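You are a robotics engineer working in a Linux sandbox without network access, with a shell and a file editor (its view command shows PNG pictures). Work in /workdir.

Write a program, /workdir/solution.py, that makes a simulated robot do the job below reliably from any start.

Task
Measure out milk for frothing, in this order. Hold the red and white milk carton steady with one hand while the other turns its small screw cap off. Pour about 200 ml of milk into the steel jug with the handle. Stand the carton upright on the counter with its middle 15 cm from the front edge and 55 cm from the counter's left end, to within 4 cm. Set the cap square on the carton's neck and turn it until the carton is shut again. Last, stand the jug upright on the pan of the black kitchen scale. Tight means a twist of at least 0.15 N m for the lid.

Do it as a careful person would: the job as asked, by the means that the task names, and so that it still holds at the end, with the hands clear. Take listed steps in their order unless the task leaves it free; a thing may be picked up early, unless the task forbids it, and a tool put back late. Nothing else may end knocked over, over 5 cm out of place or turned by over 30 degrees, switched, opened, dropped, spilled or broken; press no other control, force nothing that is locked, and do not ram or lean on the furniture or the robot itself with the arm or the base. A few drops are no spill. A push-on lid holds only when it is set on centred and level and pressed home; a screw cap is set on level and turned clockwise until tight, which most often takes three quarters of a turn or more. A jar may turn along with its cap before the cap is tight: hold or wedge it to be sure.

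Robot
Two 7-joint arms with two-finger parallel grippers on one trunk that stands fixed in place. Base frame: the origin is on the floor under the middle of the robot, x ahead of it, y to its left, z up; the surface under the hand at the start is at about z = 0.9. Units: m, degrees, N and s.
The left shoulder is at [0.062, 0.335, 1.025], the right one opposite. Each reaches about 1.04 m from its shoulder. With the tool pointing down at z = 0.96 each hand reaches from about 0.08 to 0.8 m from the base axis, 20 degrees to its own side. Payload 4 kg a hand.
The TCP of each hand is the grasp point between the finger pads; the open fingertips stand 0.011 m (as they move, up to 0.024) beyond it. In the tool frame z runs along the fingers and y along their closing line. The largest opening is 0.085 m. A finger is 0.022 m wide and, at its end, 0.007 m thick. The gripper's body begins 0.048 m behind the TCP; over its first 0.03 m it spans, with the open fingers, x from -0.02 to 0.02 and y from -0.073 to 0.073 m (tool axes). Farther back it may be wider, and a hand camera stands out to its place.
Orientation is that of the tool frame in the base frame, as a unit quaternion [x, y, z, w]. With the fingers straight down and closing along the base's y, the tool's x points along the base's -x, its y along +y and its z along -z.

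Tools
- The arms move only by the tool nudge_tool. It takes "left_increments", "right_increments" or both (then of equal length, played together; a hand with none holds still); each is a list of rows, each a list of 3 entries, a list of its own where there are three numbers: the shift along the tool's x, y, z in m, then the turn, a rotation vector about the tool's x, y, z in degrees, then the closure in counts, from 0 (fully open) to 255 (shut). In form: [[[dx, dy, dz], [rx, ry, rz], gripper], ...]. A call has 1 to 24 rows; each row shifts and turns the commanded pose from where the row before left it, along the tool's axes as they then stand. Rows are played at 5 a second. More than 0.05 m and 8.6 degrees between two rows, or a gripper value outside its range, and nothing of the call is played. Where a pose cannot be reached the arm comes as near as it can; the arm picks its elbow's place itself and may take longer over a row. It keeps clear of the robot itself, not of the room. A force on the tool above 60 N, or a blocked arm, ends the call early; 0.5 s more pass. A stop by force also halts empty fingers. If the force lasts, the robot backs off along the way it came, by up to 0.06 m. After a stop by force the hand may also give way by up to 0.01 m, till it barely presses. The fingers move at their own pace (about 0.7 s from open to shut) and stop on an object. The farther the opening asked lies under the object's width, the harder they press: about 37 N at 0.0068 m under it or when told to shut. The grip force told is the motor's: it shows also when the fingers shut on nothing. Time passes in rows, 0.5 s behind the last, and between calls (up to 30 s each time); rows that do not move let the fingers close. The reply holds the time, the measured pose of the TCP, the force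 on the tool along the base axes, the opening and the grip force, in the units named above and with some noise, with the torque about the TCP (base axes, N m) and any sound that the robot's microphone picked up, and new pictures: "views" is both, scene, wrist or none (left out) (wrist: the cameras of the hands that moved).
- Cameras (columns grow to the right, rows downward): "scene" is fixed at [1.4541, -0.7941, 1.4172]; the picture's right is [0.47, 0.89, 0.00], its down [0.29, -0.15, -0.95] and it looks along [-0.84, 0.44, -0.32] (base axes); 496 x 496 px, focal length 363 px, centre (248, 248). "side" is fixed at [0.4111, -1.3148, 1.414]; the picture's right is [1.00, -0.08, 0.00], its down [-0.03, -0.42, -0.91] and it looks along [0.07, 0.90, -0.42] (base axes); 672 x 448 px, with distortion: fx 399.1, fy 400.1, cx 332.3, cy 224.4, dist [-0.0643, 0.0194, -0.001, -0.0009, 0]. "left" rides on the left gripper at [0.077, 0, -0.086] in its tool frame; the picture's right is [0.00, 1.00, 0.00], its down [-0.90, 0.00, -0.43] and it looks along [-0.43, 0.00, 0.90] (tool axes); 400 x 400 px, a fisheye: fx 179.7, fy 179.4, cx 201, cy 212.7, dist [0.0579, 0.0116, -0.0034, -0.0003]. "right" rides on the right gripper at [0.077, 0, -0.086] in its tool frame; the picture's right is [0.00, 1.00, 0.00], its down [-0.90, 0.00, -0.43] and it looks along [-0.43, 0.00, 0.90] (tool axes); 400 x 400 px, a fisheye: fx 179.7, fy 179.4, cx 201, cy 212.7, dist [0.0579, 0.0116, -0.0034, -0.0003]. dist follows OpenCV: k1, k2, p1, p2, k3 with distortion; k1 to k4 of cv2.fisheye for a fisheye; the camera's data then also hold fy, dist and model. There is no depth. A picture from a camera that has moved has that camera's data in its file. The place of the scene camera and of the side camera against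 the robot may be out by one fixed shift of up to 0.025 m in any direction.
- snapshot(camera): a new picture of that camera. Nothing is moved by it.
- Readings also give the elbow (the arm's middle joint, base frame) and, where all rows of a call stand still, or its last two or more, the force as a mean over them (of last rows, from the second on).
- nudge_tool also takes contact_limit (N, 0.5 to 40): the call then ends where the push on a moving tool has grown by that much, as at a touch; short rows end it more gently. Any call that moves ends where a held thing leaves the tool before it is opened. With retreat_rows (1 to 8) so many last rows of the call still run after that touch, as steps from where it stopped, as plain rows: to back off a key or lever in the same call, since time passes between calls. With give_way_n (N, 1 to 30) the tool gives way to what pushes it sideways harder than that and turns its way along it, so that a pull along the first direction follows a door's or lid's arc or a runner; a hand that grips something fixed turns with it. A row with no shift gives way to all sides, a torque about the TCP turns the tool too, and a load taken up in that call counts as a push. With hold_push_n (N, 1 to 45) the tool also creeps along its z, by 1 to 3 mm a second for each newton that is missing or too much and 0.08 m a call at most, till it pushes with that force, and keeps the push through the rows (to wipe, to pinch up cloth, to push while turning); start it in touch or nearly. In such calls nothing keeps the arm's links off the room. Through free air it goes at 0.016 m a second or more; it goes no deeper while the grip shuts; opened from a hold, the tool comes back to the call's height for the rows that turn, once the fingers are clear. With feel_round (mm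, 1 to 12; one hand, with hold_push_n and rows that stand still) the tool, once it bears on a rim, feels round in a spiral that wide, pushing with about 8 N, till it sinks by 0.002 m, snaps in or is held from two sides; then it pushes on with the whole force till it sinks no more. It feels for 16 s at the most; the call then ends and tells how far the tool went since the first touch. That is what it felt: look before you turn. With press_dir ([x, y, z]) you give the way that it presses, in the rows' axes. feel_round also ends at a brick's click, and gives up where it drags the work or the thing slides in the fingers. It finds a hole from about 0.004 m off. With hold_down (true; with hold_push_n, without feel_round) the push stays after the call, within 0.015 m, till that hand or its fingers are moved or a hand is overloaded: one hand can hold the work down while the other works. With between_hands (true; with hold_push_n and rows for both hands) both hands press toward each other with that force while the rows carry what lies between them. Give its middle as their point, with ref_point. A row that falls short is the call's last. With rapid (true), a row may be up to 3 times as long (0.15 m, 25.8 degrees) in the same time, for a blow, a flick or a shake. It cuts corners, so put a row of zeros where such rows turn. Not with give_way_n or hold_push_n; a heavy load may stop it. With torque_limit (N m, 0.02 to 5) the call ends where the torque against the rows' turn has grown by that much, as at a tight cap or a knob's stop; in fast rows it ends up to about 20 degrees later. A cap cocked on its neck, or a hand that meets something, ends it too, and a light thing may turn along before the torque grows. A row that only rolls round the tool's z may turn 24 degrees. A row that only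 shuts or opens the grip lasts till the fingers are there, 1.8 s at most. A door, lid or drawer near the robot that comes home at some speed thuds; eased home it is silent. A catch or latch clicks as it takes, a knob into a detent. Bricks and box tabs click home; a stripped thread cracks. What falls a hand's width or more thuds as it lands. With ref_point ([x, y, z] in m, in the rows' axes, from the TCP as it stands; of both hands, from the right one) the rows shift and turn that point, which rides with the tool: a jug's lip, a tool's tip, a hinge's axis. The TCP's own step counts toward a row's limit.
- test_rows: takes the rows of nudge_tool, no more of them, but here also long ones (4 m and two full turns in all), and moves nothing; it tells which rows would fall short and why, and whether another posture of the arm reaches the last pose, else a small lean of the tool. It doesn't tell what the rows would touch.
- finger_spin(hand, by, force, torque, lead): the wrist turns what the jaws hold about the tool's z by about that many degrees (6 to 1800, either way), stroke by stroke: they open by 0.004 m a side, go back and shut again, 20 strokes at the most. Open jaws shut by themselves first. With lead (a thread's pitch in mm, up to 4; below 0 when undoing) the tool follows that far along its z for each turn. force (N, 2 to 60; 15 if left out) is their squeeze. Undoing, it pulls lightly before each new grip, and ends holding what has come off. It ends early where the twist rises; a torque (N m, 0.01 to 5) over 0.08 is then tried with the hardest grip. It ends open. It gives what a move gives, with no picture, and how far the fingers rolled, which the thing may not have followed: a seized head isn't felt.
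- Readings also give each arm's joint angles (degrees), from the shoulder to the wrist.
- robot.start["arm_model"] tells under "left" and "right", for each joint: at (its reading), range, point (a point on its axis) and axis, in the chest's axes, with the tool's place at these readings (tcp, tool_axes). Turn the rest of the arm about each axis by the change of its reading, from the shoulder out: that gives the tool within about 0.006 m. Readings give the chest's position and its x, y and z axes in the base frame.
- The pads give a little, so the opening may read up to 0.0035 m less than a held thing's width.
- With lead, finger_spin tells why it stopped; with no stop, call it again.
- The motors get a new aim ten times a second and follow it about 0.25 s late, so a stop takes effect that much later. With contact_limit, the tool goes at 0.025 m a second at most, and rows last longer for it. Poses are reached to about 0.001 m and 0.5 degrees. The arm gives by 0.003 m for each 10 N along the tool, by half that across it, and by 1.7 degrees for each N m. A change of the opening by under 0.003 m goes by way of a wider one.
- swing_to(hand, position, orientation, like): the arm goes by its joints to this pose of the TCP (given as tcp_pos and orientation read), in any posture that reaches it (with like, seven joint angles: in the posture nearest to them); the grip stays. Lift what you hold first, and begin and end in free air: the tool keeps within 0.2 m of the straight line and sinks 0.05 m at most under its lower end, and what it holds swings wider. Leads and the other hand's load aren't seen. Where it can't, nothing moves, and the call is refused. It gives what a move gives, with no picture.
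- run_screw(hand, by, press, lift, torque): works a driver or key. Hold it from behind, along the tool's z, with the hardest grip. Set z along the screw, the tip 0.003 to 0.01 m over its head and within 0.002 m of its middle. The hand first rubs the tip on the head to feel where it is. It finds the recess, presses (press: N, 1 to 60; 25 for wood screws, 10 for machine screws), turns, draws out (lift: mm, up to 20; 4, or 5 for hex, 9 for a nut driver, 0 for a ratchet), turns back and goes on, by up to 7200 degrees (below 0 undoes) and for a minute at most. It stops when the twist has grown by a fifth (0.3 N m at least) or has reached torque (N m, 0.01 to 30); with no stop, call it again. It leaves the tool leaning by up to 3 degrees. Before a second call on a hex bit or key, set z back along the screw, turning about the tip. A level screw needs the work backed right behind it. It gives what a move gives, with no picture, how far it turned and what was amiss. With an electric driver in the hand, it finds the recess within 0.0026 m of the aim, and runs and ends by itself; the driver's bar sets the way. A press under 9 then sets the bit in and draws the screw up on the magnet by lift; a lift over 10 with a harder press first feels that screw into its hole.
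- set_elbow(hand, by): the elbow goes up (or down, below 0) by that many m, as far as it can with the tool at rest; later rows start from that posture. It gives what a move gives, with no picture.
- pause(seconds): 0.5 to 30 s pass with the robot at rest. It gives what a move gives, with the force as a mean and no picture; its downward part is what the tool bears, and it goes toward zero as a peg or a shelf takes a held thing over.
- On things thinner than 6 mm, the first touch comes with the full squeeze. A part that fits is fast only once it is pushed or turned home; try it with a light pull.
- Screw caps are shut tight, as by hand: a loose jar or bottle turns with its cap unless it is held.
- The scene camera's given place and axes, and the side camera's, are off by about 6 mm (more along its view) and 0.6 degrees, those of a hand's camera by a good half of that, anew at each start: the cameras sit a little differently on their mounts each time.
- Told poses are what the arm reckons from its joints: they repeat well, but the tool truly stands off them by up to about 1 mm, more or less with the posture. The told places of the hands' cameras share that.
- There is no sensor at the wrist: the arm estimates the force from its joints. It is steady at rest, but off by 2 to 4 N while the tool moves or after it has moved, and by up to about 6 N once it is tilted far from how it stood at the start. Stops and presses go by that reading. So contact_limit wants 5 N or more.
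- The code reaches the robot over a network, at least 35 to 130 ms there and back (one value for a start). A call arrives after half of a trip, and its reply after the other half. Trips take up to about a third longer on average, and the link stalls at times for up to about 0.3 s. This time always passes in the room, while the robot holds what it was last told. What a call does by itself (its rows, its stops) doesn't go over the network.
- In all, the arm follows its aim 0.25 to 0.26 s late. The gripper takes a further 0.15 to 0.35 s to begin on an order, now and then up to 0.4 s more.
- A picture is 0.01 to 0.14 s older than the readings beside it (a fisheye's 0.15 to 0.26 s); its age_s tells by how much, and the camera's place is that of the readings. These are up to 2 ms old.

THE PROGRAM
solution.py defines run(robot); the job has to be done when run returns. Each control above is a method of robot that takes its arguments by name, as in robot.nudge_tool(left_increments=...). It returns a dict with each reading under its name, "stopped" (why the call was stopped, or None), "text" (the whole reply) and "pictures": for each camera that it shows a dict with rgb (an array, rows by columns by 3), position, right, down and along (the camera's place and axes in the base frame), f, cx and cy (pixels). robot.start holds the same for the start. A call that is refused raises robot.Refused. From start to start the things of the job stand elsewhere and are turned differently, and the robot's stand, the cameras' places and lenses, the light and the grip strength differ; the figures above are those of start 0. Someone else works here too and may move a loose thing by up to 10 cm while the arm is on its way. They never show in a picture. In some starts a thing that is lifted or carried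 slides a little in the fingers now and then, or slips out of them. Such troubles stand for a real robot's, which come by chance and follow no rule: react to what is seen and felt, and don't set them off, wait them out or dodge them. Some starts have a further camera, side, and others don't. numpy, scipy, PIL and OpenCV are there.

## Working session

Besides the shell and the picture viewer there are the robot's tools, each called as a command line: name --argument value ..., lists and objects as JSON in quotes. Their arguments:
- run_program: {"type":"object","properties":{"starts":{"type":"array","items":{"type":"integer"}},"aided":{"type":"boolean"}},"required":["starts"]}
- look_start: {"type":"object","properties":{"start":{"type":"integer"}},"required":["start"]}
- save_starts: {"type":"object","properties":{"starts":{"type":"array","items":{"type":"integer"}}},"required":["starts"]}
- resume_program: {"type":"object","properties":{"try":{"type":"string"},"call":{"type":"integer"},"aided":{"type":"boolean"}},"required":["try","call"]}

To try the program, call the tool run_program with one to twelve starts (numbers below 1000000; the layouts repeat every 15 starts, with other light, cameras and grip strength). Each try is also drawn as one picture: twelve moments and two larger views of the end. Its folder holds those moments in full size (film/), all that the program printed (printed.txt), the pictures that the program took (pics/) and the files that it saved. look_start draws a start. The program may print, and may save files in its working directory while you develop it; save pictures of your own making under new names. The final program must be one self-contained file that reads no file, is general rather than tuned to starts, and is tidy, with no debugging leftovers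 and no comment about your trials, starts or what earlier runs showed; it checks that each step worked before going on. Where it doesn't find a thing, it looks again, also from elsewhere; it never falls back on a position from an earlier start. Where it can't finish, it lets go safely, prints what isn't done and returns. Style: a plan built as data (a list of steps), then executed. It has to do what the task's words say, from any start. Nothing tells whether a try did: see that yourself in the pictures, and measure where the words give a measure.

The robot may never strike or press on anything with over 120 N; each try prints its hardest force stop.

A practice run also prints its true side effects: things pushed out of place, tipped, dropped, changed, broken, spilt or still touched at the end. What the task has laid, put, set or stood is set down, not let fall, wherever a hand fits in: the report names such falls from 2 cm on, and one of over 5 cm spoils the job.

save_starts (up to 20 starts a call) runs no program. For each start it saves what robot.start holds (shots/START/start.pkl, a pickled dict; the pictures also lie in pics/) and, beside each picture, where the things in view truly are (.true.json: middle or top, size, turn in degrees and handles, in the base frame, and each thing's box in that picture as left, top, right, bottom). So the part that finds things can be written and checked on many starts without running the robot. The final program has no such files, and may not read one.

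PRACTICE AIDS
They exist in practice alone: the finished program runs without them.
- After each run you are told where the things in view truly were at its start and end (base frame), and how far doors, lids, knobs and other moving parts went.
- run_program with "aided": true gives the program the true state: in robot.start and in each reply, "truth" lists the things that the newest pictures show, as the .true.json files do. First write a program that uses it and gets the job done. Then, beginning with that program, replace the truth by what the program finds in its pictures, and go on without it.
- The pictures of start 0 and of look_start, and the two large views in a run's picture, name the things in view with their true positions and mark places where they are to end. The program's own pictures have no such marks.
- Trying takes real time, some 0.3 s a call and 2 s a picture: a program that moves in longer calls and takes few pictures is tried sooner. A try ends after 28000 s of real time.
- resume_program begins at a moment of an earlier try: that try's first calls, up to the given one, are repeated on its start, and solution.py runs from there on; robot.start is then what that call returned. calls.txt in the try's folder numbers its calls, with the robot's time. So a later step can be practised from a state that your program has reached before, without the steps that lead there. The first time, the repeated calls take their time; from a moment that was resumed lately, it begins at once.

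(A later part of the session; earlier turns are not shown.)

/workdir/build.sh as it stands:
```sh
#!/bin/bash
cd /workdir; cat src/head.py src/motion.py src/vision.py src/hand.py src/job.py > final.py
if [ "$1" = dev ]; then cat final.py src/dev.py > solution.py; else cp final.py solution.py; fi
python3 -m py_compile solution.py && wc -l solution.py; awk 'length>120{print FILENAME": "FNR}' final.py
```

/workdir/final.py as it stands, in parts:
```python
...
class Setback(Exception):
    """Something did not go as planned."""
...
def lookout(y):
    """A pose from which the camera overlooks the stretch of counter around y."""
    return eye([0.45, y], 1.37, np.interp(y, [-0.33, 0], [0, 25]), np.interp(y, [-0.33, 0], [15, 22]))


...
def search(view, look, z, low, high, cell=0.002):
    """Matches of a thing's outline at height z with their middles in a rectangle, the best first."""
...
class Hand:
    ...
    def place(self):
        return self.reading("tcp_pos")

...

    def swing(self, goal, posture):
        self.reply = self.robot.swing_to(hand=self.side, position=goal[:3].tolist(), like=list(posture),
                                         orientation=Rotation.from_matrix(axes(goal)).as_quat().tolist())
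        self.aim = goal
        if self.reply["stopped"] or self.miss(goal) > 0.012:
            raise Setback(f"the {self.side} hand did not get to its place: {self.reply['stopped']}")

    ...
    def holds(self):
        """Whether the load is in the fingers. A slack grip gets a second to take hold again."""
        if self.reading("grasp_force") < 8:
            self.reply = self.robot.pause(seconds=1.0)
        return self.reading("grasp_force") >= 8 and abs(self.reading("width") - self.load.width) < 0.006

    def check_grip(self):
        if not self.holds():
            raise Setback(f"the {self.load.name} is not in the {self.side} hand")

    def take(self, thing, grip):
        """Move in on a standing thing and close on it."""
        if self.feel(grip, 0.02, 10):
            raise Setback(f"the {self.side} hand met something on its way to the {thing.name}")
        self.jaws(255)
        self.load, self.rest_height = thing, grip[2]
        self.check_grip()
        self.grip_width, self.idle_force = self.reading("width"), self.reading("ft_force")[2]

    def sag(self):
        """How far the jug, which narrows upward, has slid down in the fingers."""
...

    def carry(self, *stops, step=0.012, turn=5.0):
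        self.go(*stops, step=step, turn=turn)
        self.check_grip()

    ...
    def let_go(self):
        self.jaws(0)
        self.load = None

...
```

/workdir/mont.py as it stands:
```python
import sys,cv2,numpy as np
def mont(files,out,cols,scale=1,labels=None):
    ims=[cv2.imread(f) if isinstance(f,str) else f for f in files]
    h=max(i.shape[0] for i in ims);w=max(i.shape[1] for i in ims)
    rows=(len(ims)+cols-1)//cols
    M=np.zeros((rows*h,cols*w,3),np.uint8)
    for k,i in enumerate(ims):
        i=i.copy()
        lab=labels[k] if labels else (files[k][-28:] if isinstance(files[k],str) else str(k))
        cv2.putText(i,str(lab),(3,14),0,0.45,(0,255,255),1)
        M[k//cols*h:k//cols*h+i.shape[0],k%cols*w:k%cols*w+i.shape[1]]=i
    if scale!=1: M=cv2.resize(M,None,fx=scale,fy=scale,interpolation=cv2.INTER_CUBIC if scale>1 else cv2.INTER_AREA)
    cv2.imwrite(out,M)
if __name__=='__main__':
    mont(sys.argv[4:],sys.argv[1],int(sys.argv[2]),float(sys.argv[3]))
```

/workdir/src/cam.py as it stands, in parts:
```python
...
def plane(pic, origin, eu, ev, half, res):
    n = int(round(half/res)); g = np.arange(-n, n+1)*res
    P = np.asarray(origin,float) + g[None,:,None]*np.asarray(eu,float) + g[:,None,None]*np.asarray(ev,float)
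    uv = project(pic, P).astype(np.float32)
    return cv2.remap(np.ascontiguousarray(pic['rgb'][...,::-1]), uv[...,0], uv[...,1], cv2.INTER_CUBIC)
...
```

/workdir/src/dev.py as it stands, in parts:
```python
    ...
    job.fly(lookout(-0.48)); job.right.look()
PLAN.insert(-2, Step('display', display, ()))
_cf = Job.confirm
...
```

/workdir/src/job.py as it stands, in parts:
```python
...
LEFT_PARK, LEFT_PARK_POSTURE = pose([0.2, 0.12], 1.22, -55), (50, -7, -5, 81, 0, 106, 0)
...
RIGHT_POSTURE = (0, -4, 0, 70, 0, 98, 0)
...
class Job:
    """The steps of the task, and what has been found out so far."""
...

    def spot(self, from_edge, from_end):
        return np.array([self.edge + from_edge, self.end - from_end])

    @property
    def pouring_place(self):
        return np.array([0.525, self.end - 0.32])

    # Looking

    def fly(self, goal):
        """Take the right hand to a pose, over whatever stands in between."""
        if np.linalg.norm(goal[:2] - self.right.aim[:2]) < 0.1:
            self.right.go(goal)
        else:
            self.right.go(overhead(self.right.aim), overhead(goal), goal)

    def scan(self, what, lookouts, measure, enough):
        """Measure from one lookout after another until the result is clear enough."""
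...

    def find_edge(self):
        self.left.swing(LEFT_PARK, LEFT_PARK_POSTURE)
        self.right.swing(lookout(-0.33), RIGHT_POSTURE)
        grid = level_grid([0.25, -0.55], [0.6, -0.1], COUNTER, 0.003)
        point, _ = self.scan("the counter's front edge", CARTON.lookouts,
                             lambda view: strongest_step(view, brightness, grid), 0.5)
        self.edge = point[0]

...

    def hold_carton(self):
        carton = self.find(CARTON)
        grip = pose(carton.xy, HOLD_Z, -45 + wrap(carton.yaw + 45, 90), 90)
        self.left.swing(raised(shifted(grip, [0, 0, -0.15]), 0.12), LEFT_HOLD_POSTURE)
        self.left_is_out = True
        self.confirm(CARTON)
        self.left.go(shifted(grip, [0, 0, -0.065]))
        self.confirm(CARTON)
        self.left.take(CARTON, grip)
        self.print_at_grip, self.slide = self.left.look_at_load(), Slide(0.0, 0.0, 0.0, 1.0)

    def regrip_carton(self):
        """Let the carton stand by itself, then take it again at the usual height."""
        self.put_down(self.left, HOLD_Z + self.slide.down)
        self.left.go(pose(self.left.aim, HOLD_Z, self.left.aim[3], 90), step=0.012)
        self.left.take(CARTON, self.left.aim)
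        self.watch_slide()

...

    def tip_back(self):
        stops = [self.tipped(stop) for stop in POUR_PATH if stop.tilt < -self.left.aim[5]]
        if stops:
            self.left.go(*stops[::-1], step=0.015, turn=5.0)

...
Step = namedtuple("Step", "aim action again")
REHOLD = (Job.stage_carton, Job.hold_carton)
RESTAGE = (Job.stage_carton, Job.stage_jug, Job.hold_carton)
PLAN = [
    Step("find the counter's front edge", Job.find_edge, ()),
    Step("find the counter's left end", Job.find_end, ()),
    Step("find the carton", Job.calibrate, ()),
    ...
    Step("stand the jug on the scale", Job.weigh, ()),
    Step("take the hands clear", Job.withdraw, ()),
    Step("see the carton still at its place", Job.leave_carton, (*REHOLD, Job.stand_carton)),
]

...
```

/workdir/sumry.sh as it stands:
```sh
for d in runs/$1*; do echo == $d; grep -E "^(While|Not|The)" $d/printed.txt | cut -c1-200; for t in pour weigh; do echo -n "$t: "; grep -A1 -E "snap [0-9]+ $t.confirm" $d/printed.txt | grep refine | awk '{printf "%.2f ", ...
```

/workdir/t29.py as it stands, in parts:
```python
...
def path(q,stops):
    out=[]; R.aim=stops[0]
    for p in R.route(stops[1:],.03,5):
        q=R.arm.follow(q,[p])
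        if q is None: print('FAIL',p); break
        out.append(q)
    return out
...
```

View /workdir/runs/024_start24/film.png

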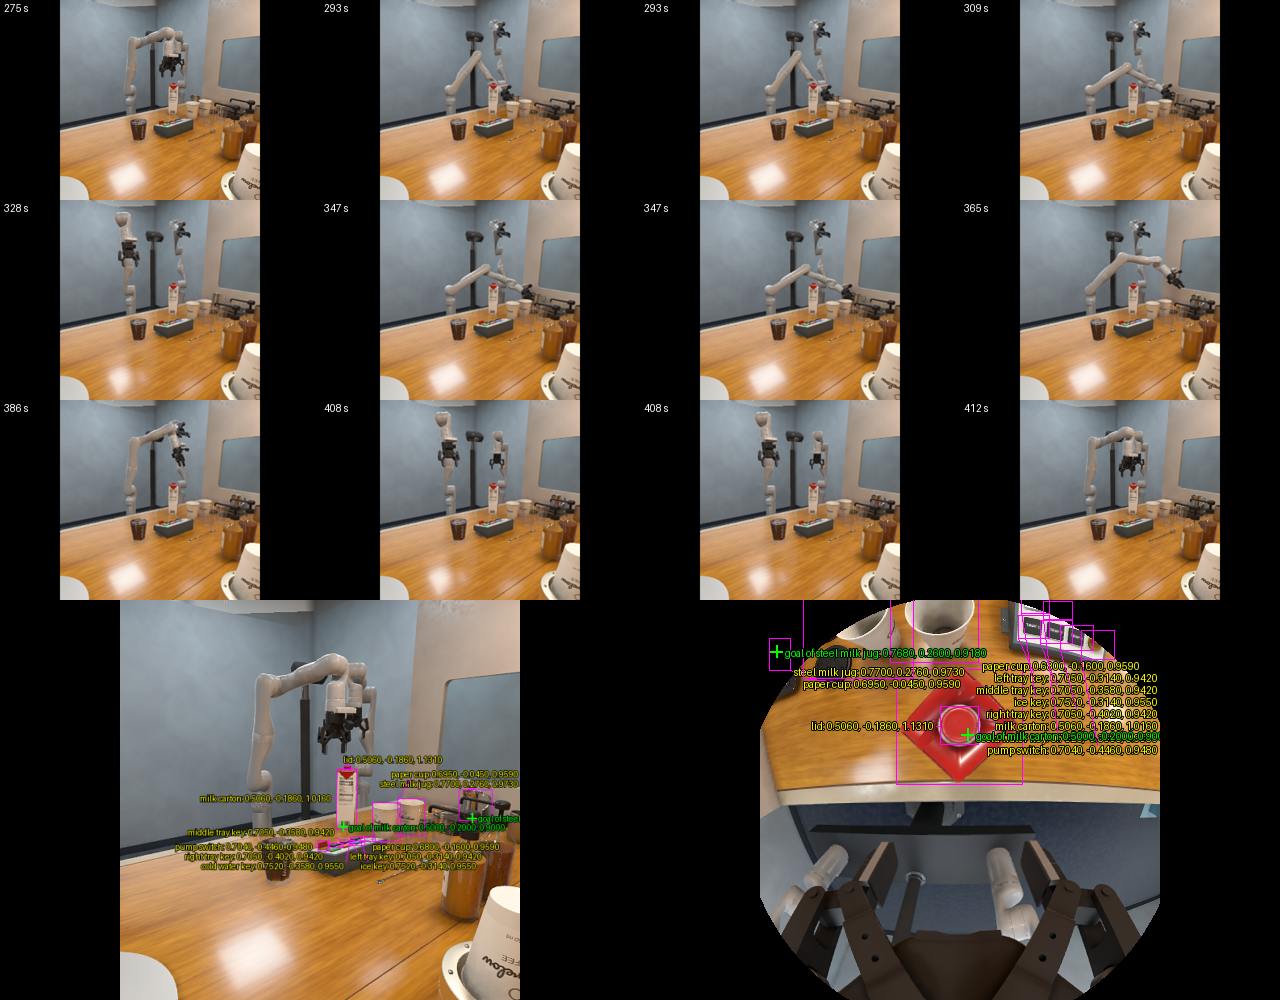

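```bash
cd /workdir; python3 - <<'E'
p='src/job.py'; s=open(p).read()
s=s.replace('''    Step("take the hands clear", Job.withdraw, ()),
    Step("see the carton still at its place", Job.leave_carton, (*REHOLD, Job.stand_carton)),
''','''    Step("back away from the scale", Job.withdraw, ()),
    Step("see the carton still at its place", Job.leave_carton, (*REHOLD, Job.stand_carton)),
    Step("take the hands clear", Job.release_carton, ()),
''')
open(p,'w').write(s)
p='src/dev.py'; s=open(p).read()
s=s.replace("PLAN.insert(-2,","PLAN.insert(-3,")
open(p,'w').write(s)
E
./build.sh dev; cat t6.py
```

```text
1057 solution.py
import sys,glob,pickle,numpy as np
sys.path.insert(0,'src')
from cam import *
from mont import mont
ims=[];labs=[]
for d in sorted(glob.glob(sys.argv[1])):
    for f in glob.glob(d+f'/snap*_display.pkl'):
        s=pickle.load(open(f,'rb'))
        T={t['name']:t for t in s['truth']}
        S=np.array(T['kitchen scale pan']['top'])
        lv=[l.split()[4] for l in open(d+'/printed.txt') if l.startswith('The jug holds')]
        ims.append(plane(s['pic'],S+[-0.095,0,0],[0,-1,0],[-1,0,0],0.08,0.0005)[80:240]); labs.append(d[5:]+' '+' '.join(lv))
mont(ims,'v/a.png',4,1,labs)
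```

run_program --starts '[30,31,32,33,34,35,36,37]'

```text
start 30: the program ran to its end; ended at 357 s after 185 calls; force stops 0; side effects: none; picture: runs/025_start30/film.png
truly, at the start (base frame, m): milk carton middle [0.505, -0.229, 1.016], turned 162.0 degrees; steel milk jug middle [0.495, 0.219, 0.955], turned -141.0 degrees; counter front strip top [0.48, -0.3, 0.9], turned -90.0 degrees; kitchen scale pan top [0.768, 0.26, 0.918], turned -90.0 degrees; lid middle [0.505, -0.229, 1.131], turned 162.0 degrees
truly, at the end (base frame, m): milk carton middle [0.505, -0.201, 1.016], turned 135.0 degrees; steel milk jug middle [0.771, 0.265, 0.973], turned 60.0 degrees; counter front strip top [0.48, -0.3, 0.9], turned -90.0 degrees; kitchen scale pan top [0.768, 0.26, 0.918], turned -90.0 degrees; lid middle [0.505, -0.201, 1.131], turned 46.0 degrees; ice cube middle [0.706, -0.604, 0.996], turned 28.0 degrees; pump switch middle [0.704, -0.446, 0.948], turned to 90.0 degrees (shut 0.0, open 90.0)
truly, parts that move: left tray key slides from 0 (shut) to 2 (open) mm: -0 at the start, -0 to -0 on the way, -0 at the end; middle tray key slides from 0 (shut) to 2 (open) mm: -0 at the start, -0 to -0 on the way, -0 at the end; ice key slides from 0 (shut) to 2 (open) mm: -0 at the start, -0 to -0 on the way, -0 at the end; right tray key slides from 0 (shut) to 2 (open) mm: -0 at the start, -0 to -0 on the way, -0 at the end; cold water key slides from 0 (shut) to 2 (open) mm: -0 at the start, -0 to -0 on the way, -0 at the end; pump switch turns from 0 (shut) to 90 (open) degrees: 90 at the start, 90 to 90 on the way, 90 at the end; hot tap key slides from 0 (shut) to 2 (open) mm: -0 at the start, -0 to -0 on the way, -0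 at the end; soda key slides from 0 (shut) to 2 (open) mm: -0 at the start, -0 to -0 on the way, -0 at the end
                                                                                                                                                                                                                                                                                                                                                                                                                                                                                                                                                                                                                                                                                                                                                                                                                                                                                                                                                                                                                                                                                                                                                                                                                                                                                                                                                                                                                                                                                                                                                                                                                                                                                                                                                                                                                                                                                                                                                                                                                                                                                                                                                                                                                                                                                                                                                                                 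                                                                                                                                                                                                               end

start 31: the program ran to its end; ended at 359 s after 183 calls; force stops 0; side effects: none; picture: runs/025_start31/film.png
truly, at the start (base frame, m): milk carton middle [0.521, -0.415, 1.016], turned -138.0 degrees; steel milk jug middle [0.509, 0.088, 0.955], turned 109.0 degrees; counter front strip top [0.48, -0.4, 0.9], turned -90.0 degrees; kitchen scale pan top [0.768, 0.099, 0.918], turned -90.0 degrees; lid middle [0.521, -0.415, 1.131], turned -138.0 degrees; kitchen scale tare button middle [0.664, 0.044, 0.919], slid to -0.0 (shut 0.0, open 0.002)
truly, at the end (base frame, m): milk carton middle [0.501, -0.301, 1.016], turned -134.0 degrees; steel milk jug middle [0.771, 0.107, 0.973], turned 60.0 degrees; counter front strip top [0.48, -0.4, 0.9], turned -90.0 degrees; kitchen scale pan top [0.768, 0.099, 0.918], turned -90.0 degrees; lid middle [0.501, -0.301, 1.131], turned 139.0 degrees; pump switch middle [0.704, -0.546, 0.948], turned to 90.0 degrees (shut 0.0, open 90.0); right tray key middle [0.705, -0.502, 0.942], slid to -0.0 (shut 0.0, open 0.002); middle tray key middle [0.705, -0.458, 0.942], slid to -0.0 (shut 0.0, open 0.002)
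truly, parts that move: kitchen scale tare button slides from 0 (shut) to 2 (open) mm: -0 at the start, -0 to -0 on the way, -0 at the end; left tray key slides from 0 (shut) to 2 (open) mm: -0 at the start, -0 to -0 on the way, -0 at the end; middle tray key slides from 0 (shut) to 2 (open) mm: -0 at the start, -0 to -0 on the way, -0 at the end; right tray key slides from 0 (shut) to 2 (open) mm: -0 at the start, -0 to -0 on the way, -0 at the end; pump switch turns from 0 (shut) to 90 (open) degrees: 90 at the start, 90 to 90 on the way, 90 at the end; ice key slides from 0 (shut) to 2 (open) mm: -0 at the start, -0 to -0 on the way, -0 at the end; cold water key slides from 0 (shut) to 2 (open) mm: -0 at the start, -0 to -0 on the way, -0 at the end; hot tap key slides from 0 (shut) to 2 (open) mm: -0 at the start, -0 to -0 on the way, -0 at the end
                                                                                                                                                                                                                                                                                                                                                                                                                                                                                                                                                                                                                                                                                                                                                                                                                                                                                                                                                                                                                                                                                                                                                                                                                                                                                                                                                                                                                                                                                                                                                                                              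                                                                                                                                                                                                                                                                                                                                                                                                                                                                                                                                                                                                                                                                                                                                                                                                                                                                                                                                                                                                  end

start 32: the program ran to its end; ended at 364 s after 172 calls; force stops 0; side effects: none; picture: runs/025_start32/film.png
truly, at the start (base frame, m): milk carton middle [0.514, -0.305, 1.016], turned -112.0 degrees; steel milk jug middle [0.411, -0.071, 0.955], turned 102.0 degrees; counter front strip top [0.48, -0.35, 0.9], turned -90.0 degrees; kitchen scale pan top [0.768, 0.151, 0.918], turned -90.0 degrees; lid middle [0.514, -0.305, 1.131], turned -112.0 degrees; kitchen scale tare button middle [0.664, 0.096, 0.919], slid to -0.0 (shut 0.0, open 0.002)
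truly, at the end (base frame, m): milk carton middle [0.506, -0.248, 1.016], turned -135.0 degrees; steel milk jug middle [0.776, 0.161, 0.973], turned 60.0 degrees; counter front strip top [0.48, -0.35, 0.9], turned -90.0 degrees; kitchen scale pan top [0.768, 0.151, 0.918], turned -90.0 degrees; lid middle [0.506, -0.248, 1.131], turned 136.0 degrees; pump switch middle [0.704, -0.496, 0.948], turned to 90.0 degrees (shut 0.0, open 90.0); right tray key middle [0.705, -0.452, 0.942], slid to -0.0 (shut 0.0, open 0.002)
truly, parts that move: kitchen scale tare button slides from 0 (shut) to 2 (open) mm: -0 at the start, -0 to -0 on the way, -0 at the end; left tray key slides from 0 (shut) to 2 (open) mm: -0 at the start, -0 to -0 on the way, -0 at the end; middle tray key slides from 0 (shut) to 2 (open) mm: -0 at the start, -0 to -0 on the way, -0 at the end; right tray key slides from 0 (shut) to 2 (open) mm: -0 at the start, -0 to -0 on the way, -0 at the end; ice key slides from 0 (shut) to 2 (open) mm: -0 at the start, -0 to -0 on the way, -0 at the end; cold water key slides from 0 (shut) to 2 (open) mm: -0 at the start, -0 to -0 on the way, -0 at the end; pump switch turns from 0 (shut) to 90 (open) degrees: 90 at the start, 90 to 90 on the way, 90 at the end; hot tap key slides from 0 (shut) to 2 (open) mm: -0 at the start, -0 to -0 on the way, -0 at the end
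                                                                                                                                                                                                                                                                                                                                                                                                                                                                                                                                                                                                                                                                                                                                                                                                                                                                                                                                                                                                                                                                                                                                                                                                                                                                                                                                                                                                                                                                                                                                                                                                                                                                                                                                                                                                                                                                                                                                                                                                                                                                                                                                                                                                                                                                                                                                                                                                                                                                                                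                                                                                                end

start 33: the program ran to its end; ended at 337 s after 171 calls; force stops 0; side effects: none; picture: runs/025_start33/film.png
truly, at the start (base frame, m): milk carton middle [0.531, -0.274, 1.016], turned -18.0 degrees; steel milk jug middle [0.477, -0.004, 0.955], turned -42.0 degrees; counter front strip top [0.48, -0.4, 0.9], turned -90.0 degrees; kitchen scale pan top [0.768, 0.104, 0.918], turned -90.0 degrees; lid middle [0.531, -0.274, 1.131], turned -18.0 degrees
truly, at the end (base frame, m): milk carton middle [0.505, -0.297, 1.016], turned -45.0 degrees; steel milk jug middle [0.767, 0.112, 0.973], turned 59.0 degrees; counter front strip top [0.48, -0.4, 0.9], turned -90.0 degrees; kitchen scale pan top [0.768, 0.104, 0.918], turned -90.0 degrees; lid middle [0.505, -0.297, 1.131], turned -136.0 degrees; pump switch middle [0.704, -0.546, 0.948], turned to 90.0 degrees (shut 0.0, open 90.0); right tray key middle [0.705, -0.502, 0.942], slid to -0.0 (shut 0.0, open 0.002); middle tray key middle [0.705, -0.458, 0.942], slid to -0.0 (shut 0.0, open 0.002)
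truly, parts that move: kitchen scale tare button slides from 0 (shut) to 2 (open) mm: -0 at the start, -0 to -0 on the way, -0 at the end; left tray key slides from 0 (shut) to 2 (open) mm: -0 at the start, -0 to -0 on the way, -0 at the end; middle tray key slides from 0 (shut) to 2 (open) mm: -0 at the start, -0 to -0 on the way, -0 at the end; ice key slides from 0 (shut) to 2 (open) mm: -0 at the start, -0 to -0 on the way, -0 at the end; right tray key slides from 0 (shut) to 2 (open) mm: -0 at the start, -0 to -0 on the way, -0 at the end; cold water key slides from 0 (shut) to 2 (open) mm: -0 at the start, -0 to -0 on the way, -0 at the end; pump switch turns from 0 (shut) to 90 (open) degrees: 90 at the start, 90 to 90 on the way, 90 at the end; hot tap key slides from 0 (shut) to 2 (open) mm: -0 at the start, -0 to -0 on the way, -0 at the end
                                                                                                                                                                                                                                                                                                                                                                                                                                                                                                                                                                                                                                                                                                                                                                                                                                                                                                                                                                                                                                                                                                                                                                                                                                                                                                                                                                                                                                                                                                                                                                                              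                                                                                                                                                                                                                                                                                                                                                                                                                                                                                                                                                                                                                                                                                                                                                                                                                                                                                                                                                                                                  end

start 34: the program ran to its end; ended at 364 s after 198 calls; force stops 0; side effects: none; picture: runs/025_start34/film.png
truly, at the start (base frame, m): milk carton middle [0.553, -0.309, 1.016], turned 172.0 degrees; steel milk jug middle [0.498, 0.0, 0.955], turned 83.0 degrees; counter front strip top [0.53, -0.4, 0.9], turned -90.0 degrees; kitchen scale pan top [0.818, 0.098, 0.918], turned -90.0 degrees; lid middle [0.553, -0.309, 1.131], turned 172.0 degrees
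truly, at the end (base frame, m): milk carton middle [0.552, -0.305, 1.016], turned 135.0 degrees; steel milk jug middle [0.819, 0.108, 0.973], turned 61.0 degrees; counter front strip top [0.53, -0.4, 0.9], turned -90.0 degrees; kitchen scale pan top [0.818, 0.098, 0.918], turned -90.0 degrees; lid middle [0.552, -0.305, 1.131], turned 41.0 degrees
truly, parts that move: left tray key slides from 0 (shut) to 2 (open) mm: -0 at the start, -0 to -0 on the way, -0 at the end; middle tray key slides from 0 (shut) to 2 (open) mm: -0 at the start, -0 to -0 on the way, -0 at the end; ice key slides from 0 (shut) to 2 (open) mm: -0 at the start, -0 to -0 on the way, -0 at the end; right tray key slides from 0 (shut) to 2 (open) mm: -0 at the start, -0 to -0 on the way, -0 at the end; cold water key slides from 0 (shut) to 2 (open) mm: -0 at the start, -0 to -0 on the way, -0 at the end; pump switch turns from 0 (shut) to 90 (open) degrees: 90 at the start, 90 to 90 on the way, 90 at the end; hot tap key slides from 0 (shut) to 2 (open) mm: -0 at the start, -0 to -0 on the way, -0 at the end; kitchen scale tare button slides from 0 (shut) to 2 (open) mm: -0 at the start, -0 to -0 on the way, -0 at the end
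                                                                                                                                                                                                                                                                                                                                                                                                                                                                                                                                                                                                                                                                                                                                                                                                                                                                                                                                                                                                                                                                                                                                                                                                                                                                                                                                                                                                                                                                                                                                                                                                                                                                                                                                                                                                                                                                                                                                                                                                                                                                                                                                                                                                                                                                                                                                                                                                                                                                                                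                                                                                                end

start 35: the program ran to its end; ended at 380 s after 192 calls; force stops 0; side effects: none; picture: runs/025_start35/film.png
truly, at the start (base frame, m): milk carton middle [0.524, -0.27, 1.016], turned 44.0 degrees; steel milk jug middle [0.489, -0.12, 0.955], turned 179.0 degrees; counter front strip top [0.48, -0.4, 0.9], turned -90.0 degrees; kitchen scale pan top [0.768, 0.103, 0.918], turned -90.0 degrees; lid middle [0.524, -0.27, 1.131], turned 44.0 degrees
truly, at the end (base frame, m): milk carton middle [0.498, -0.305, 1.016], turned 45.0 degrees; steel milk jug middle [0.769, 0.111, 0.973], turned 59.0 degrees; counter front strip top [0.48, -0.4, 0.9], turned -90.0 degrees; kitchen scale pan top [0.768, 0.103, 0.918], turned -90.0 degrees; lid middle [0.498, -0.305, 1.131], turned -42.0 degrees; pump switch middle [0.704, -0.546, 0.948], turned to 90.0 degrees (shut 0.0, open 90.0); right tray key middle [0.705, -0.502, 0.942], slid to -0.0 (shut 0.0, open 0.002); middle tray key middle [0.705, -0.458, 0.942], slid to -0.0 (shut 0.0, open 0.002)
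truly, parts that move: kitchen scale tare button slides from 0 (shut) to 2 (open) mm: -0 at the start, -0 to -0 on the way, -0 at the end; left tray key slides from 0 (shut) to 2 (open) mm: -0 at the start, -0 to -0 on the way, -0 at the end; middle tray key slides from 0 (shut) to 2 (open) mm: -0 at the start, -0 to -0 on the way, -0 at the end; ice key slides from 0 (shut) to 2 (open) mm: -0 at the start, -0 to -0 on the way, -0 at the end; right tray key slides from 0 (shut) to 2 (open) mm: -0 at the start, -0 to -0 on the way, -0 at the end; cold water key slides from 0 (shut) to 2 (open) mm: -0 at the start, -0 to -0 on the way, -0 at the end; pump switch turns from 0 (shut) to 90 (open) degrees: 90 at the start, 90 to 90 on the way, 90 at the end; hot tap key slides from 0 (shut) to 2 (open) mm: -0 at the start, -0 to -0 on the way, -0 at the end
                                                                                                                                                                                                                                                                                                                                                                                                                                                                                                                                                                                                                                                                                                                                                                                                                                                                                                                                                                                                                                                                                                                                                                                                                                                                                                                                                                                                                                                                                                                                                                                              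                                                                                                                                                                                                                                                                                                                                                                                                                                                                                                                                                                                                                                                                                                                                                                                                                                                                                                                                                                                                  end

start 36: the program ran to its end; ended at 407 s after 199 calls; force stops 0; side effects: none; picture: runs/025_start36/film.png
truly, at the start (base frame, m): milk carton middle [0.573, -0.297, 1.016], turned -89.0 degrees; steel milk jug middle [0.51, 0.04, 0.955], turned -167.0 degrees; counter front strip top [0.53, -0.4, 0.9], turned -90.0 degrees; kitchen scale pan top [0.818, 0.104, 0.918], turned -90.0 degrees; lid middle [0.573, -0.297, 1.131], turned -89.0 degrees
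truly, at the end (base frame, m): milk carton middle [0.551, -0.301, 1.016], turned -45.0 degrees; steel milk jug middle [0.821, 0.113, 0.973], turned 59.0 degrees; counter front strip top [0.53, -0.4, 0.9], turned -90.0 degrees; kitchen scale pan top [0.818, 0.104, 0.918], turned -90.0 degrees; lid middle [0.551, -0.301, 1.131], turned -135.0 degrees
truly, parts that move: left tray key slides from 0 (shut) to 2 (open) mm: -0 at the start, -0 to -0 on the way, -0 at the end; middle tray key slides from 0 (shut) to 2 (open) mm: -0 at the start, -0 to -0 on the way, -0 at the end; ice key slides from 0 (shut) to 2 (open) mm: -0 at the start, -0 to -0 on the way, -0 at the end; right tray key slides from 0 (shut) to 2 (open) mm: -0 at the start, -0 to -0 on the way, -0 at the end; cold water key slides from 0 (shut) to 2 (open) mm: -0 at the start, -0 to -0 on the way, -0 at the end; pump switch turns from 0 (shut) to 90 (open) degrees: 90 at the start, 90 to 90 on the way, 90 at the end; hot tap key slides from 0 (shut) to 2 (open) mm: -0 at the start, -0 to -0 on the way, -0 at the end; kitchen scale tare button slides from 0 (shut) to 2 (open) mm: -0 at the start, -0 to -0 on the way, -0 at the end
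                                                                                                                                                                                                                                                                                                                                                                                                                                                                                                                                                                                                                                                                                                                                                                                                                                                                                                                                                                                                                                                                                                                                                                                                                                                                                                                                                                                                                                                                                                                                                                                                                                                                                                                                                                                                                                                                                                                                                                                                                                                                                                                                                                                                                                                                                                                                                                                                                                                                                                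                                                                                                end

start 37: the program ran to its end; ended at 358 s after 172 calls; force stops 0; side effects: none; picture: runs/025_start37/film.png
truly, at the start (base frame, m): milk carton middle [0.55, -0.317, 1.016], turned -150.0 degrees; steel milk jug middle [0.545, 0.033, 0.955], turned -47.0 degrees; counter front strip top [0.53, -0.35, 0.9], turned -90.0 degrees; kitchen scale pan top [0.818, 0.201, 0.918], turned -90.0 degrees; lid middle [0.55, -0.317, 1.131], turned -150.0 degrees
truly, at the end (base frame, m): milk carton middle [0.551, -0.248, 1.016], turned -135.0 degrees; steel milk jug middle [0.82, 0.21, 0.973], turned 61.0 degrees; counter front strip top [0.53, -0.35, 0.9], turned -90.0 degrees; kitchen scale pan top [0.818, 0.201, 0.918], turned -90.0 degrees; lid middle [0.551, -0.248, 1.131], turned 136.0 degrees
truly, parts that move: left tray key slides from 0 (shut) to 2 (open) mm: -0 at the start, -0 to -0 on the way, -0 at the end; middle tray key slides from 0 (shut) to 2 (open) mm: -0 at the start, -0 to -0 on the way, -0 at the end; right tray key slides from 0 (shut) to 2 (open) mm: -0 at the start, -0 to -0 on the way, -0 at the end; ice key slides from 0 (shut) to 2 (open) mm: -0 at the start, -0 to -0 on the way, -0 at the end; pump switch turns from 0 (shut) to 90 (open) degrees: 90 at the start, 90 to 90 on the way, 90 at the end; cold water key slides from 0 (shut) to 2 (open) mm: -0 at the start, -0 to -0 on the way, -0 at the end; hot tap key slides from 0 (shut) to 2 (open) mm: -0 at the start, -0 to -0 on the way, -0 at the end; soda key slides from 0 (shut) to 2 (open) mm: -0 at the start, -0 to -0 on the way, -0 at the end
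                                                                                                                                                                                                                                                                                                                                                                                                                                                                                                                                                                                                                                                                                                                                                                                                                                                                                                                                                                                                                                                                                                                                                                                                                                                                                                                                                                                                                                                                                                                                                                                                                                                                                                                                                                                                                                                                                                                                                                                                                                                                                                                                                                                                                                                                                                                                                                                                                                                                                                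                                                                                                end
```

```bash
cd /workdir; bash sumry.sh 025; cat > t33.py <<'E'
# scale displays from the display snaps, placed by the known pan positions of each layout
import sys,glob,pickle,json,numpy as np
sys.path.insert(0,'src')
from cam import *
from mont import mont
def pan(n):
    for k in (n%15,n%15+15):
        for f in glob.glob(f'shots/{k}/pics/*.true.json'):
            T=json.load(open(f)); T=T if isinstance(T,list) else T.get('things',T.get('truth'))
            for t in T:
                if t['name']=='kitchen scale pan': return np.array(t['top'])
ims=[];labs=[]
for d in sorted(glob.glob(sys.argv[1])):
    n=int(d.split('start')[1])
    for f in glob.glob(d+f'/snap*_display.pkl'):
        s=pickle.load(open(f,'rb'))
        lv=[l.split()[4] for l in open(d+'/printed.txt') if l.startswith('The jug holds')]
        ims.append(plane(s['pic'],pan(n)+[-0.095,0,0],[0,-1,0],[-1,0,0],0.08,0.0005)[80:240]); labs.append(d[5:]+' '+' '.join(lv))
mont(ims,'v/a.png',4,1,labs)
E
python3 t33.py 'runs/025*'; ls runs/025_start30/pics | tail -8; cat src/cam.py
```

```text
== runs/025_start30
The jug holds about 193 ml.
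The job is done.
pour: 0.77 0.80 0.81 0.67 0.59 
weigh: 0.54 0.86 0.85 
(0 0 -0 0.99) (0 0 -0 0.99) (0 -0 -0 0.98) (1 -0 0 0.99) (1 -0 0 0.98) (1 -0 0 0.98) (2 -0 -0 0.98) (2 -0 0 0.98) (2 -0 0 0.97) (0 -0 0 0.99) (0 0 0 0.99) (0 -0 0 0.99) (0 1 0 0.99) 
 fingers rolled: 266.0 | strokes: 4 | stopped: the twist at the wrist rose to the torque asked for
== runs/025_start31
The jug holds about 199 ml.
The job is done.
pour: 0.77 0.77 0.76 0.67 0.59 
weigh: 0.57 0.85 0.88 
(0 -1 0 0.94) (0 -1 -0 0.94) (1 -1 0 0.93) (-0 -0 0 0.96) (0 -0 0 0.91) (-0 -0 0 0.91) (0 0 0 0.90) (1 0 -0 0.91) (0 -0 0 0.91) (3 0 -0 0.94) (3 1 -0 0.94) (3 1 -0 0.95) (0 -0 0 0.95) 
 fingers rolled: 250.0 | strokes: 4 | stopped: the twist at the wrist rose to the torque asked for
== runs/025_start32
The jug holds about 213 ml.
The job is done.
pour: 0.78 0.75 0.75 0.65 0.58 
weigh: 0.62 0.87 0.85 
(0 -0 0 0.96) (0 -0 -0 0.97) (1 -0 0 0.96) (1 0 -0 0.97) (1 -0 0 0.95) (1 -0 0 0.95) (1 -0 -0 0.95) (1 -0 0 0.96) (2 1 -0 0.96) (1 0 -0 0.97) (0 0 -0 0.97) (0 0 -0 0.98) (0 -0 0 0.98) 
 fingers rolled: 276.0 | strokes: 4 | stopped: the twist at the wrist rose to the torque asked for
== runs/025_start33
The jug holds about 198 ml.
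The job is done.
pour: 0.82 0.81 0.82 0.62 0.57 
weigh: 0.68 0.85 0.68 
(0 -0 0 0.95) (2 -2 0 0.93) (2 -2 0 0.93) (0 0 0 0.95) (1 -1 0 0.93) (0 -0 -0 0.94) (0 0 0 0.93) (0 0 0 0.93) (1 -0 -0 0.94) (1 -1 0 0.94) (0 -0 0 0.95) (0 -0 0 0.96) (0 -0 0 0.95) 
 fingers rolled: 251.0 | strokes: 4 | stopped: the twist at the wrist rose to the torque asked for
== runs/025_start34
The jug holds about 200 ml.
The job is done.
pour: 0.71 0.74 0.72 0.63 0.57 
weigh: 0.64 0.88 0.88 
(0 0 -0 0.99) (0 -0 -0 0.99) (-0 0 -0 0.98) (1 -0 -0 0.99) (1 -0 -0 0.98) (1 -0 -0 0.98) (1 -0 -0 0.96) (1 -0 -0 0.97) (1 -0 -0 0.97) (0 0 -0 0.99) (0 0 -0 0.99) (0 -0 -0 0.99) (2 -0 1 0.98) 
 fingers rolled: 260.0 | strokes: 4 | stopped: the twist at the wrist rose to the torque asked for
== runs/025_start35
While trying to stand the carton at its place: the carton has shifted in the fingers
The jug holds about 204 ml.
The job is done.
pour: 0.79 0.79 0.77 0.70 0.61 
weigh: 0.71 0.88 0.88 
(1 -0 -0 0.96) (0 -0 1 0.97) (1 -0 0 0.98) (-0 -0 0 0.97) (1 -0 1 0.96) (1 -0 0 0.96) (1 -0 0 0.96) (2 1 -0 0.96) (6 0 -0 0.96) (5 0 -1 0.97) (5 0 -0 0.97) (7 16 1 0.74) (7 16 1 0.75) (0 0 0 1.00) 
 fingers rolled: 250.0 | strokes: 4 | stopped: the twist at the wrist rose to the torque asked for
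== runs/025_start36
While trying to stand the jug ready: the jug is not where it was
The jug holds about 208 ml.
The job is done.
pour: 0.70 0.72 0.73 0.64 0.55 
weigh: 0.58 0.91 0.90 
(0 0 0 0.99) (1 0 0 0.99) (1 0 -0 0.99) (1 0 -0 0.99) (1 -0 -0 0.98) (1 0 -0 0.98) (2 0 0 0.97) (2 0 -0 0.97) (1 0 -0 0.97) (1 0 -0 0.98) (1 0 -0 0.99) (0 0 0 0.99) (2 0 0 0.99) 
 fingers rolled: 260.0 | strokes: 4 | stopped: the twist at the wrist rose to the torque asked for
== runs/025_start37
The jug holds about 189 ml.
The job is done.
pour: 0.75 0.75 0.77 0.62 0.56 
weigh: 0.57 0.90 0.80 
(0 -0 0 0.99) (1 -1 0 0.97) (0 -0 0 0.98) (1 -0 0 0.97) (-0 -0 0 0.93) (1 -0 0 0.97) (1 -1 -0 0.95) (2 -1 0 0.95) (0 0 -0 0.89) (0 -0 0 0.99) (0 -0 0 1.00) (-0 -0 0 0.99) (0 -0 0 0.99) 
 fingers rolled: 276.0 | strokes: 4 | stopped: the twist at the wrist rose to the torque asked for
192_left.json
192_left.png
204_right.json
204_right.png
205_right.json
205_right.png
216_right.json
216_right.png
import numpy as np, cv2
def project(pic, pts):
    d = np.asarray(pts, float) - pic['position']
    x, y, z = d @ pic['right'], d @ pic['down'], d @ pic['along']
    if pic.get('model') == 'fisheye':
        r = np.hypot(x, y) + 1e-12
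        t = np.arctan2(r, z); k = pic['dist']; t2=t*t
        s = t*(1+t2*(k[0]+t2*(k[1]+t2*(k[2]+t2*k[3]))))/r
        u, v = x*s, y*s
    else:
        u, v = x/z, y/z
        if 'dist' in pic:
            k1,k2,p1,p2,k3 = pic['dist']; r2=u*u+v*v; g=1+r2*(k1+r2*(k2+r2*k3))
            u, v = u*g+2*p1*u*v+p2*(r2+2*u*u), v*g+p1*(r2+2*v*v)+2*p2*u*v
    return np.stack([pic['cx']+pic['f']*u, pic['cy']+pic.get('fy',pic['f'])*v], -1)
def plane(pic, origin, eu, ev, half, res):
    n = int(round(half/res)); g = np.arange(-n, n+1)*res
    P = np.asarray(origin,float) + g[None,:,None]*np.asarray(eu,float) + g[:,None,None]*np.asarray(ev,float)
    uv = project(pic, P).astype(np.float32)
    return cv2.remap(np.ascontiguousarray(pic['rgb'][...,::-1]), uv[...,0], uv[...,1], cv2.INTER_CUBIC)
def grid(im, half, res, step=0.01):
    n=int(round(half/res)); im=im.copy()
    o=im.copy()
    for k in range(-int(half/step), int(half/step)+1):
        p=int(round(n+k*step/res)); c=(0,255,0) if k%5==0 else (255,255,0)
        cv2.line(o,(p,0),(p,2*n),c,1); cv2.line(o,(0,p),(2*n,p),c,1)
    return cv2.addWeighted(im,0.7,o,0.3,0)
```

View /workdir/v/a.png

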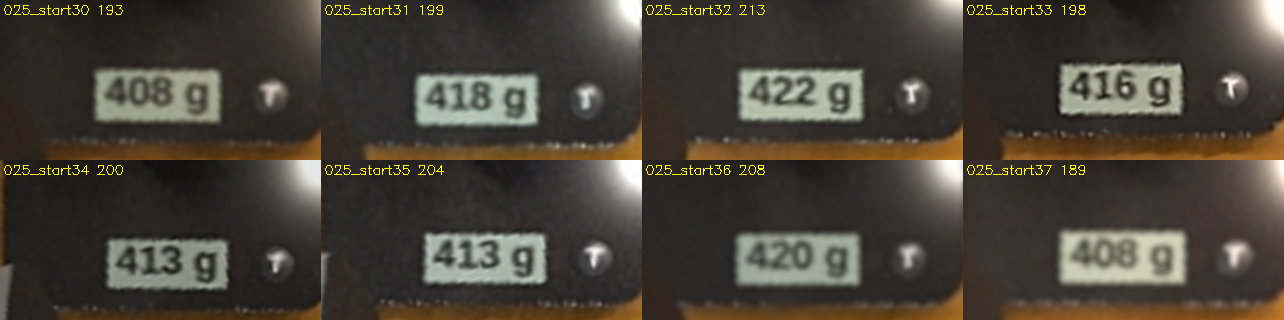

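```bash
cd /workdir; ./build.sh; python3 - <<'E'
import ast,re,collections
src=open('final.py').read(); t=ast.parse(src)
names=set()
for n in ast.walk(t):
    if isinstance(n,(ast.FunctionDef,ast.ClassDef)): names.add(n.name)
for n in t.body:
    if isinstance(n,ast.Assign):
        for x in ast.walk(n.targets[0]):
            if isinstance(x,ast.Name): names.add(x.id)
for n in sorted(names):
    c=len(re.findall(r'\b'+n+r'\b',src))
    if c<2: print('unused',n)
attrs=collections.Counter(n.attr for n in ast.walk(t) if isinstance(n,ast.Attribute) and isinstance(n.ctx,ast.Load))
for n in ast.walk(t):
    if isinstance(n,ast.Attribute) and isinstance(n.ctx,ast.Store) and not attrs[n.attr]: print('attr unused',n.attr)
E
python3 -m pyflakes final.py 2>&1 | head; grep -n -i -E "start|trial|debug|truth|open\(|print" final.py | grep -v -E "print_at|robot.start" | cut -c1-150; sed -n '1,45p' final.py
```

```text
999 solution.py
unused run
python3.13: No module named pyflakes
57:def bearing(start, end):
58:    return np.degrees(np.arctan2(end[1] - start[1], end[0] - start[0]))
337:    """How the carton has slid down, pitched and slid out of the left hand's fingers, from the print
732:        start, goal = pose(self.left.aim, HOLD_Z, self.left.aim[3], 90), pose(xy, HOLD_Z, azimuth, 90)
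733:        for stop in between(start, goal, 0.1, 90):
737:            self.left.carry(raised(start, up), raised(stop, up))
739:            start = stop
810:                print("The milk's level could not be seen; the amount rests on the carton's tilt alone.")
813:                print(f"The jug holds about {amount:.0f} ml.")
987:            print(f"While trying to {step.aim}: {trouble}")
997:            print("Not done:", "; ".join(left_over.aim for left_over in PLAN[index:]))
999:    print("The job is done.")
"""Measure out milk for frothing: uncap the carton, pour into the jug, shut the carton, weigh the jug.

The left hand holds and tips the carton. The right hand does the rest, and its camera finds the
things. Lengths are in metres, angles in degrees, places in the base frame.
"""
import itertools
import re
from collections import namedtuple

import cv2
import numpy as np
from scipy import ndimage, optimize
from scipy.spatial.transform import Rotation

# Sizes, and heights of things that stand on the counter.
COUNTER, PAN = 0.9, 0.918
CARTON_WIDTH, CARTON_TOP, NECK_TOP = 0.069, 1.12, 1.133
CAP_RADIUS, CAP_HEIGHT, CAP_TOP = 0.0135, 0.011, 1.136
JUG_MOUTH, JUG_TOP, JUG_TAPER = 0.0347, 1.01, 0.17
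CAMERA = np.array([0.077, 0.0, -0.086])     # a hand's camera in its tool frame
RIGHT_SHOULDER = np.array([0.062, -0.335])

# Heights of the TCP, and the clearance under what is carried.
HOLD_Z, OVERHEAD_Z = 1.02, 1.19
CARTON_LIFT, JUG_LIFT = 0.025, 0.012

# The way that the left hand points as it pours, the jug's handle then, and the right hand at the scale.
POUR_AZIMUTH, HANDLE_AZIMUTH, PAN_AZIMUTH = -25.0, 45.0, 15.0

# Each stop of the pouring path: the carton's tilt, how far its spout is short of the jug's middle,
# the spout's height, and the degrees a row on the way there. The milk runs until it is level with
# the spout, so the last tilt sets the amount.
Stop = namedtuple("Stop", "tilt short z pace")
POUR_PATH = (Stop(0, 0.14, 1.16, 4), Stop(25, 0.075, 1.155, 4), Stop(45, 0.035, 1.115, 4), Stop(58, 0.024, 1.083, 4),
             Stop(66, 0.02, 1.066, 3), Stop(74, 0.02, 1.059, 1), Stop(81, 0.02, 1.055, 1))
AMOUNT, FULL_TILT, ML_PER_DEGREE = 200.0, 83.1, 29.0
FULL_LEVEL, ML_PER_METRE = COUNTER + 0.043, 4700.0

TRIES = 8


class Setback(Exception):
    """Something did not go as planned."""
```

```bash
cd /workdir; python3 - <<'E'
p='src/hand.py'; s=open(p).read()
s=s.replace('''        self.load, self.rest_height = thing, grip[2]
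        self.check_grip()
''','''        self.load, self.rest_height = thing, grip[2]
        if not self.holds():
            self.let_go()
            raise Setback(f"the {self.side} hand did not get hold of the {thing.name}")
''')
s=s.replace('''    def swing(self, goal, posture):
''','''    def swing(self, goal, posture):
        """Go by the joints to a pose, in the posture nearest to the given one."""
''')
s=s.replace('''    def carry(self, *stops, step=0.012, turn=5.0):
''','''    def carry(self, *stops, step=0.012, turn=5.0):
        """Move gently with a load, and see that it is still held."""
''')
open(p,'w').write(s)
p='src/job.py'; s=open(p).read()
s=s.replace('''    # Looking

''','''    def get_ready(self):
        self.left.swing(LEFT_PARK, LEFT_PARK_POSTURE)
        self.right.swing(lookout(-0.33), RIGHT_POSTURE)

    # Looking

''')
s=s.replace('''    def find_edge(self):
        self.left.swing(LEFT_PARK, LEFT_PARK_POSTURE)
        self.right.swing(lookout(-0.33), RIGHT_POSTURE)
''','''    def find_edge(self):
''')
s=s.replace('''PLAN = [
''','''PLAN = [
    Step("get the arms ready", Job.get_ready, ()),
''')
def doc(name,text):
    global s
    import re
    m=re.search(r'    def '+name+r'\(self[^)]*\):\n',s)
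    s=s[:m.end()]+f'        """{text}"""\n'+s[m.end():]
doc('hold_carton',"Take the standing carton from the side, with the right camera watching.")
doc('watch_slide',"See how far the carton has slid in the fingers. A little is made up for, more is a setback.")
doc('tip_back',"Bring the carton upright again, back along the pouring path.")
doc('pour',"Tip the carton over the jug stop by stop, checking both on the way, and very slowly at the last.")
doc('stand_carton',"Stand the carton at its place, and go on holding it there for the cap.")
doc('uncap',"Turn the cap off the held carton and lay it aside.")
doc('recap',"Fetch the cap, feel it on to the neck and turn it until the twist says that it is tight.")
doc('weigh',"Bring the jug on to the pan and see it standing there.")
doc('leave_carton',"Let go of the carton and see that it stands at its place.")
open(p,'w').write(s)
E
./build.sh; cmp final.py solution.py; cp -r src src_bak_026
cat > t34.py <<'E'
# scale displays from the program's own pictures (clean runs), plus the printed lines
import sys,glob,json,numpy as np
from PIL import Image
sys.path.insert(0,'src')
from cam import *
from mont import mont
def pan(n):
    for k in (n%15,n%15+15):
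        for f in glob.glob(f'shots/{k}/pics/*.true.json'):
            T=json.load(open(f)); T=T if isinstance(T,list) else T.get('things',T.get('truth'))
            for t in T:
                if t['name']=='kitchen scale pan': return np.array(t['top'])
ims=[];labs=[]
for d in sorted(glob.glob(sys.argv[1]),key=lambda d:int(d.split('start')[1])):
    n=int(d.split('start')[1]); P=pan(n); best=None
    for f in sorted(glob.glob(d+'/pics/*_right.json'),key=lambda f:int(f.split('/')[-1].split('_')[0])):
        c=json.load(open(f))
        if np.linalg.norm(np.array(c['position'])-[P[0]-.14,P[1]-.04,1.2])<.04: best=f,c
    print(d[5:],' | '.join(l.strip().replace('While trying to ','') for l in open(d+'/printed.txt') if l.strip()))
    if not best: print('   no display picture'); continue
    f,c=best; c={k:np.array(v) if isinstance(v,list) else v for k,v in c.items()}; c['rgb']=np.array(Image.open(f[:-5]+'.png').convert('RGB'))
    ims.append(plane(c,P+[-0.095,0,0],[0,-1,0],[-1,0,0],0.08,0.0007)[50:160]); labs.append(d[5:])
mont(ims,'v/a.png',4,1,labs)
E
python3 t34.py 'runs/025*' | cut -c1-60 | head -3
```

```text
1015 solution.py
025_start30 7.9 find_edge.swing l (10s) P[0.1999,0.1201,1.21
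025_start31 7.5 find_edge.swing l (8s) P[0.2003,0.1199,1.219
025_start32 7.6 find_edge.swing l (10s) P[0.2004,0.12,1.2195
```

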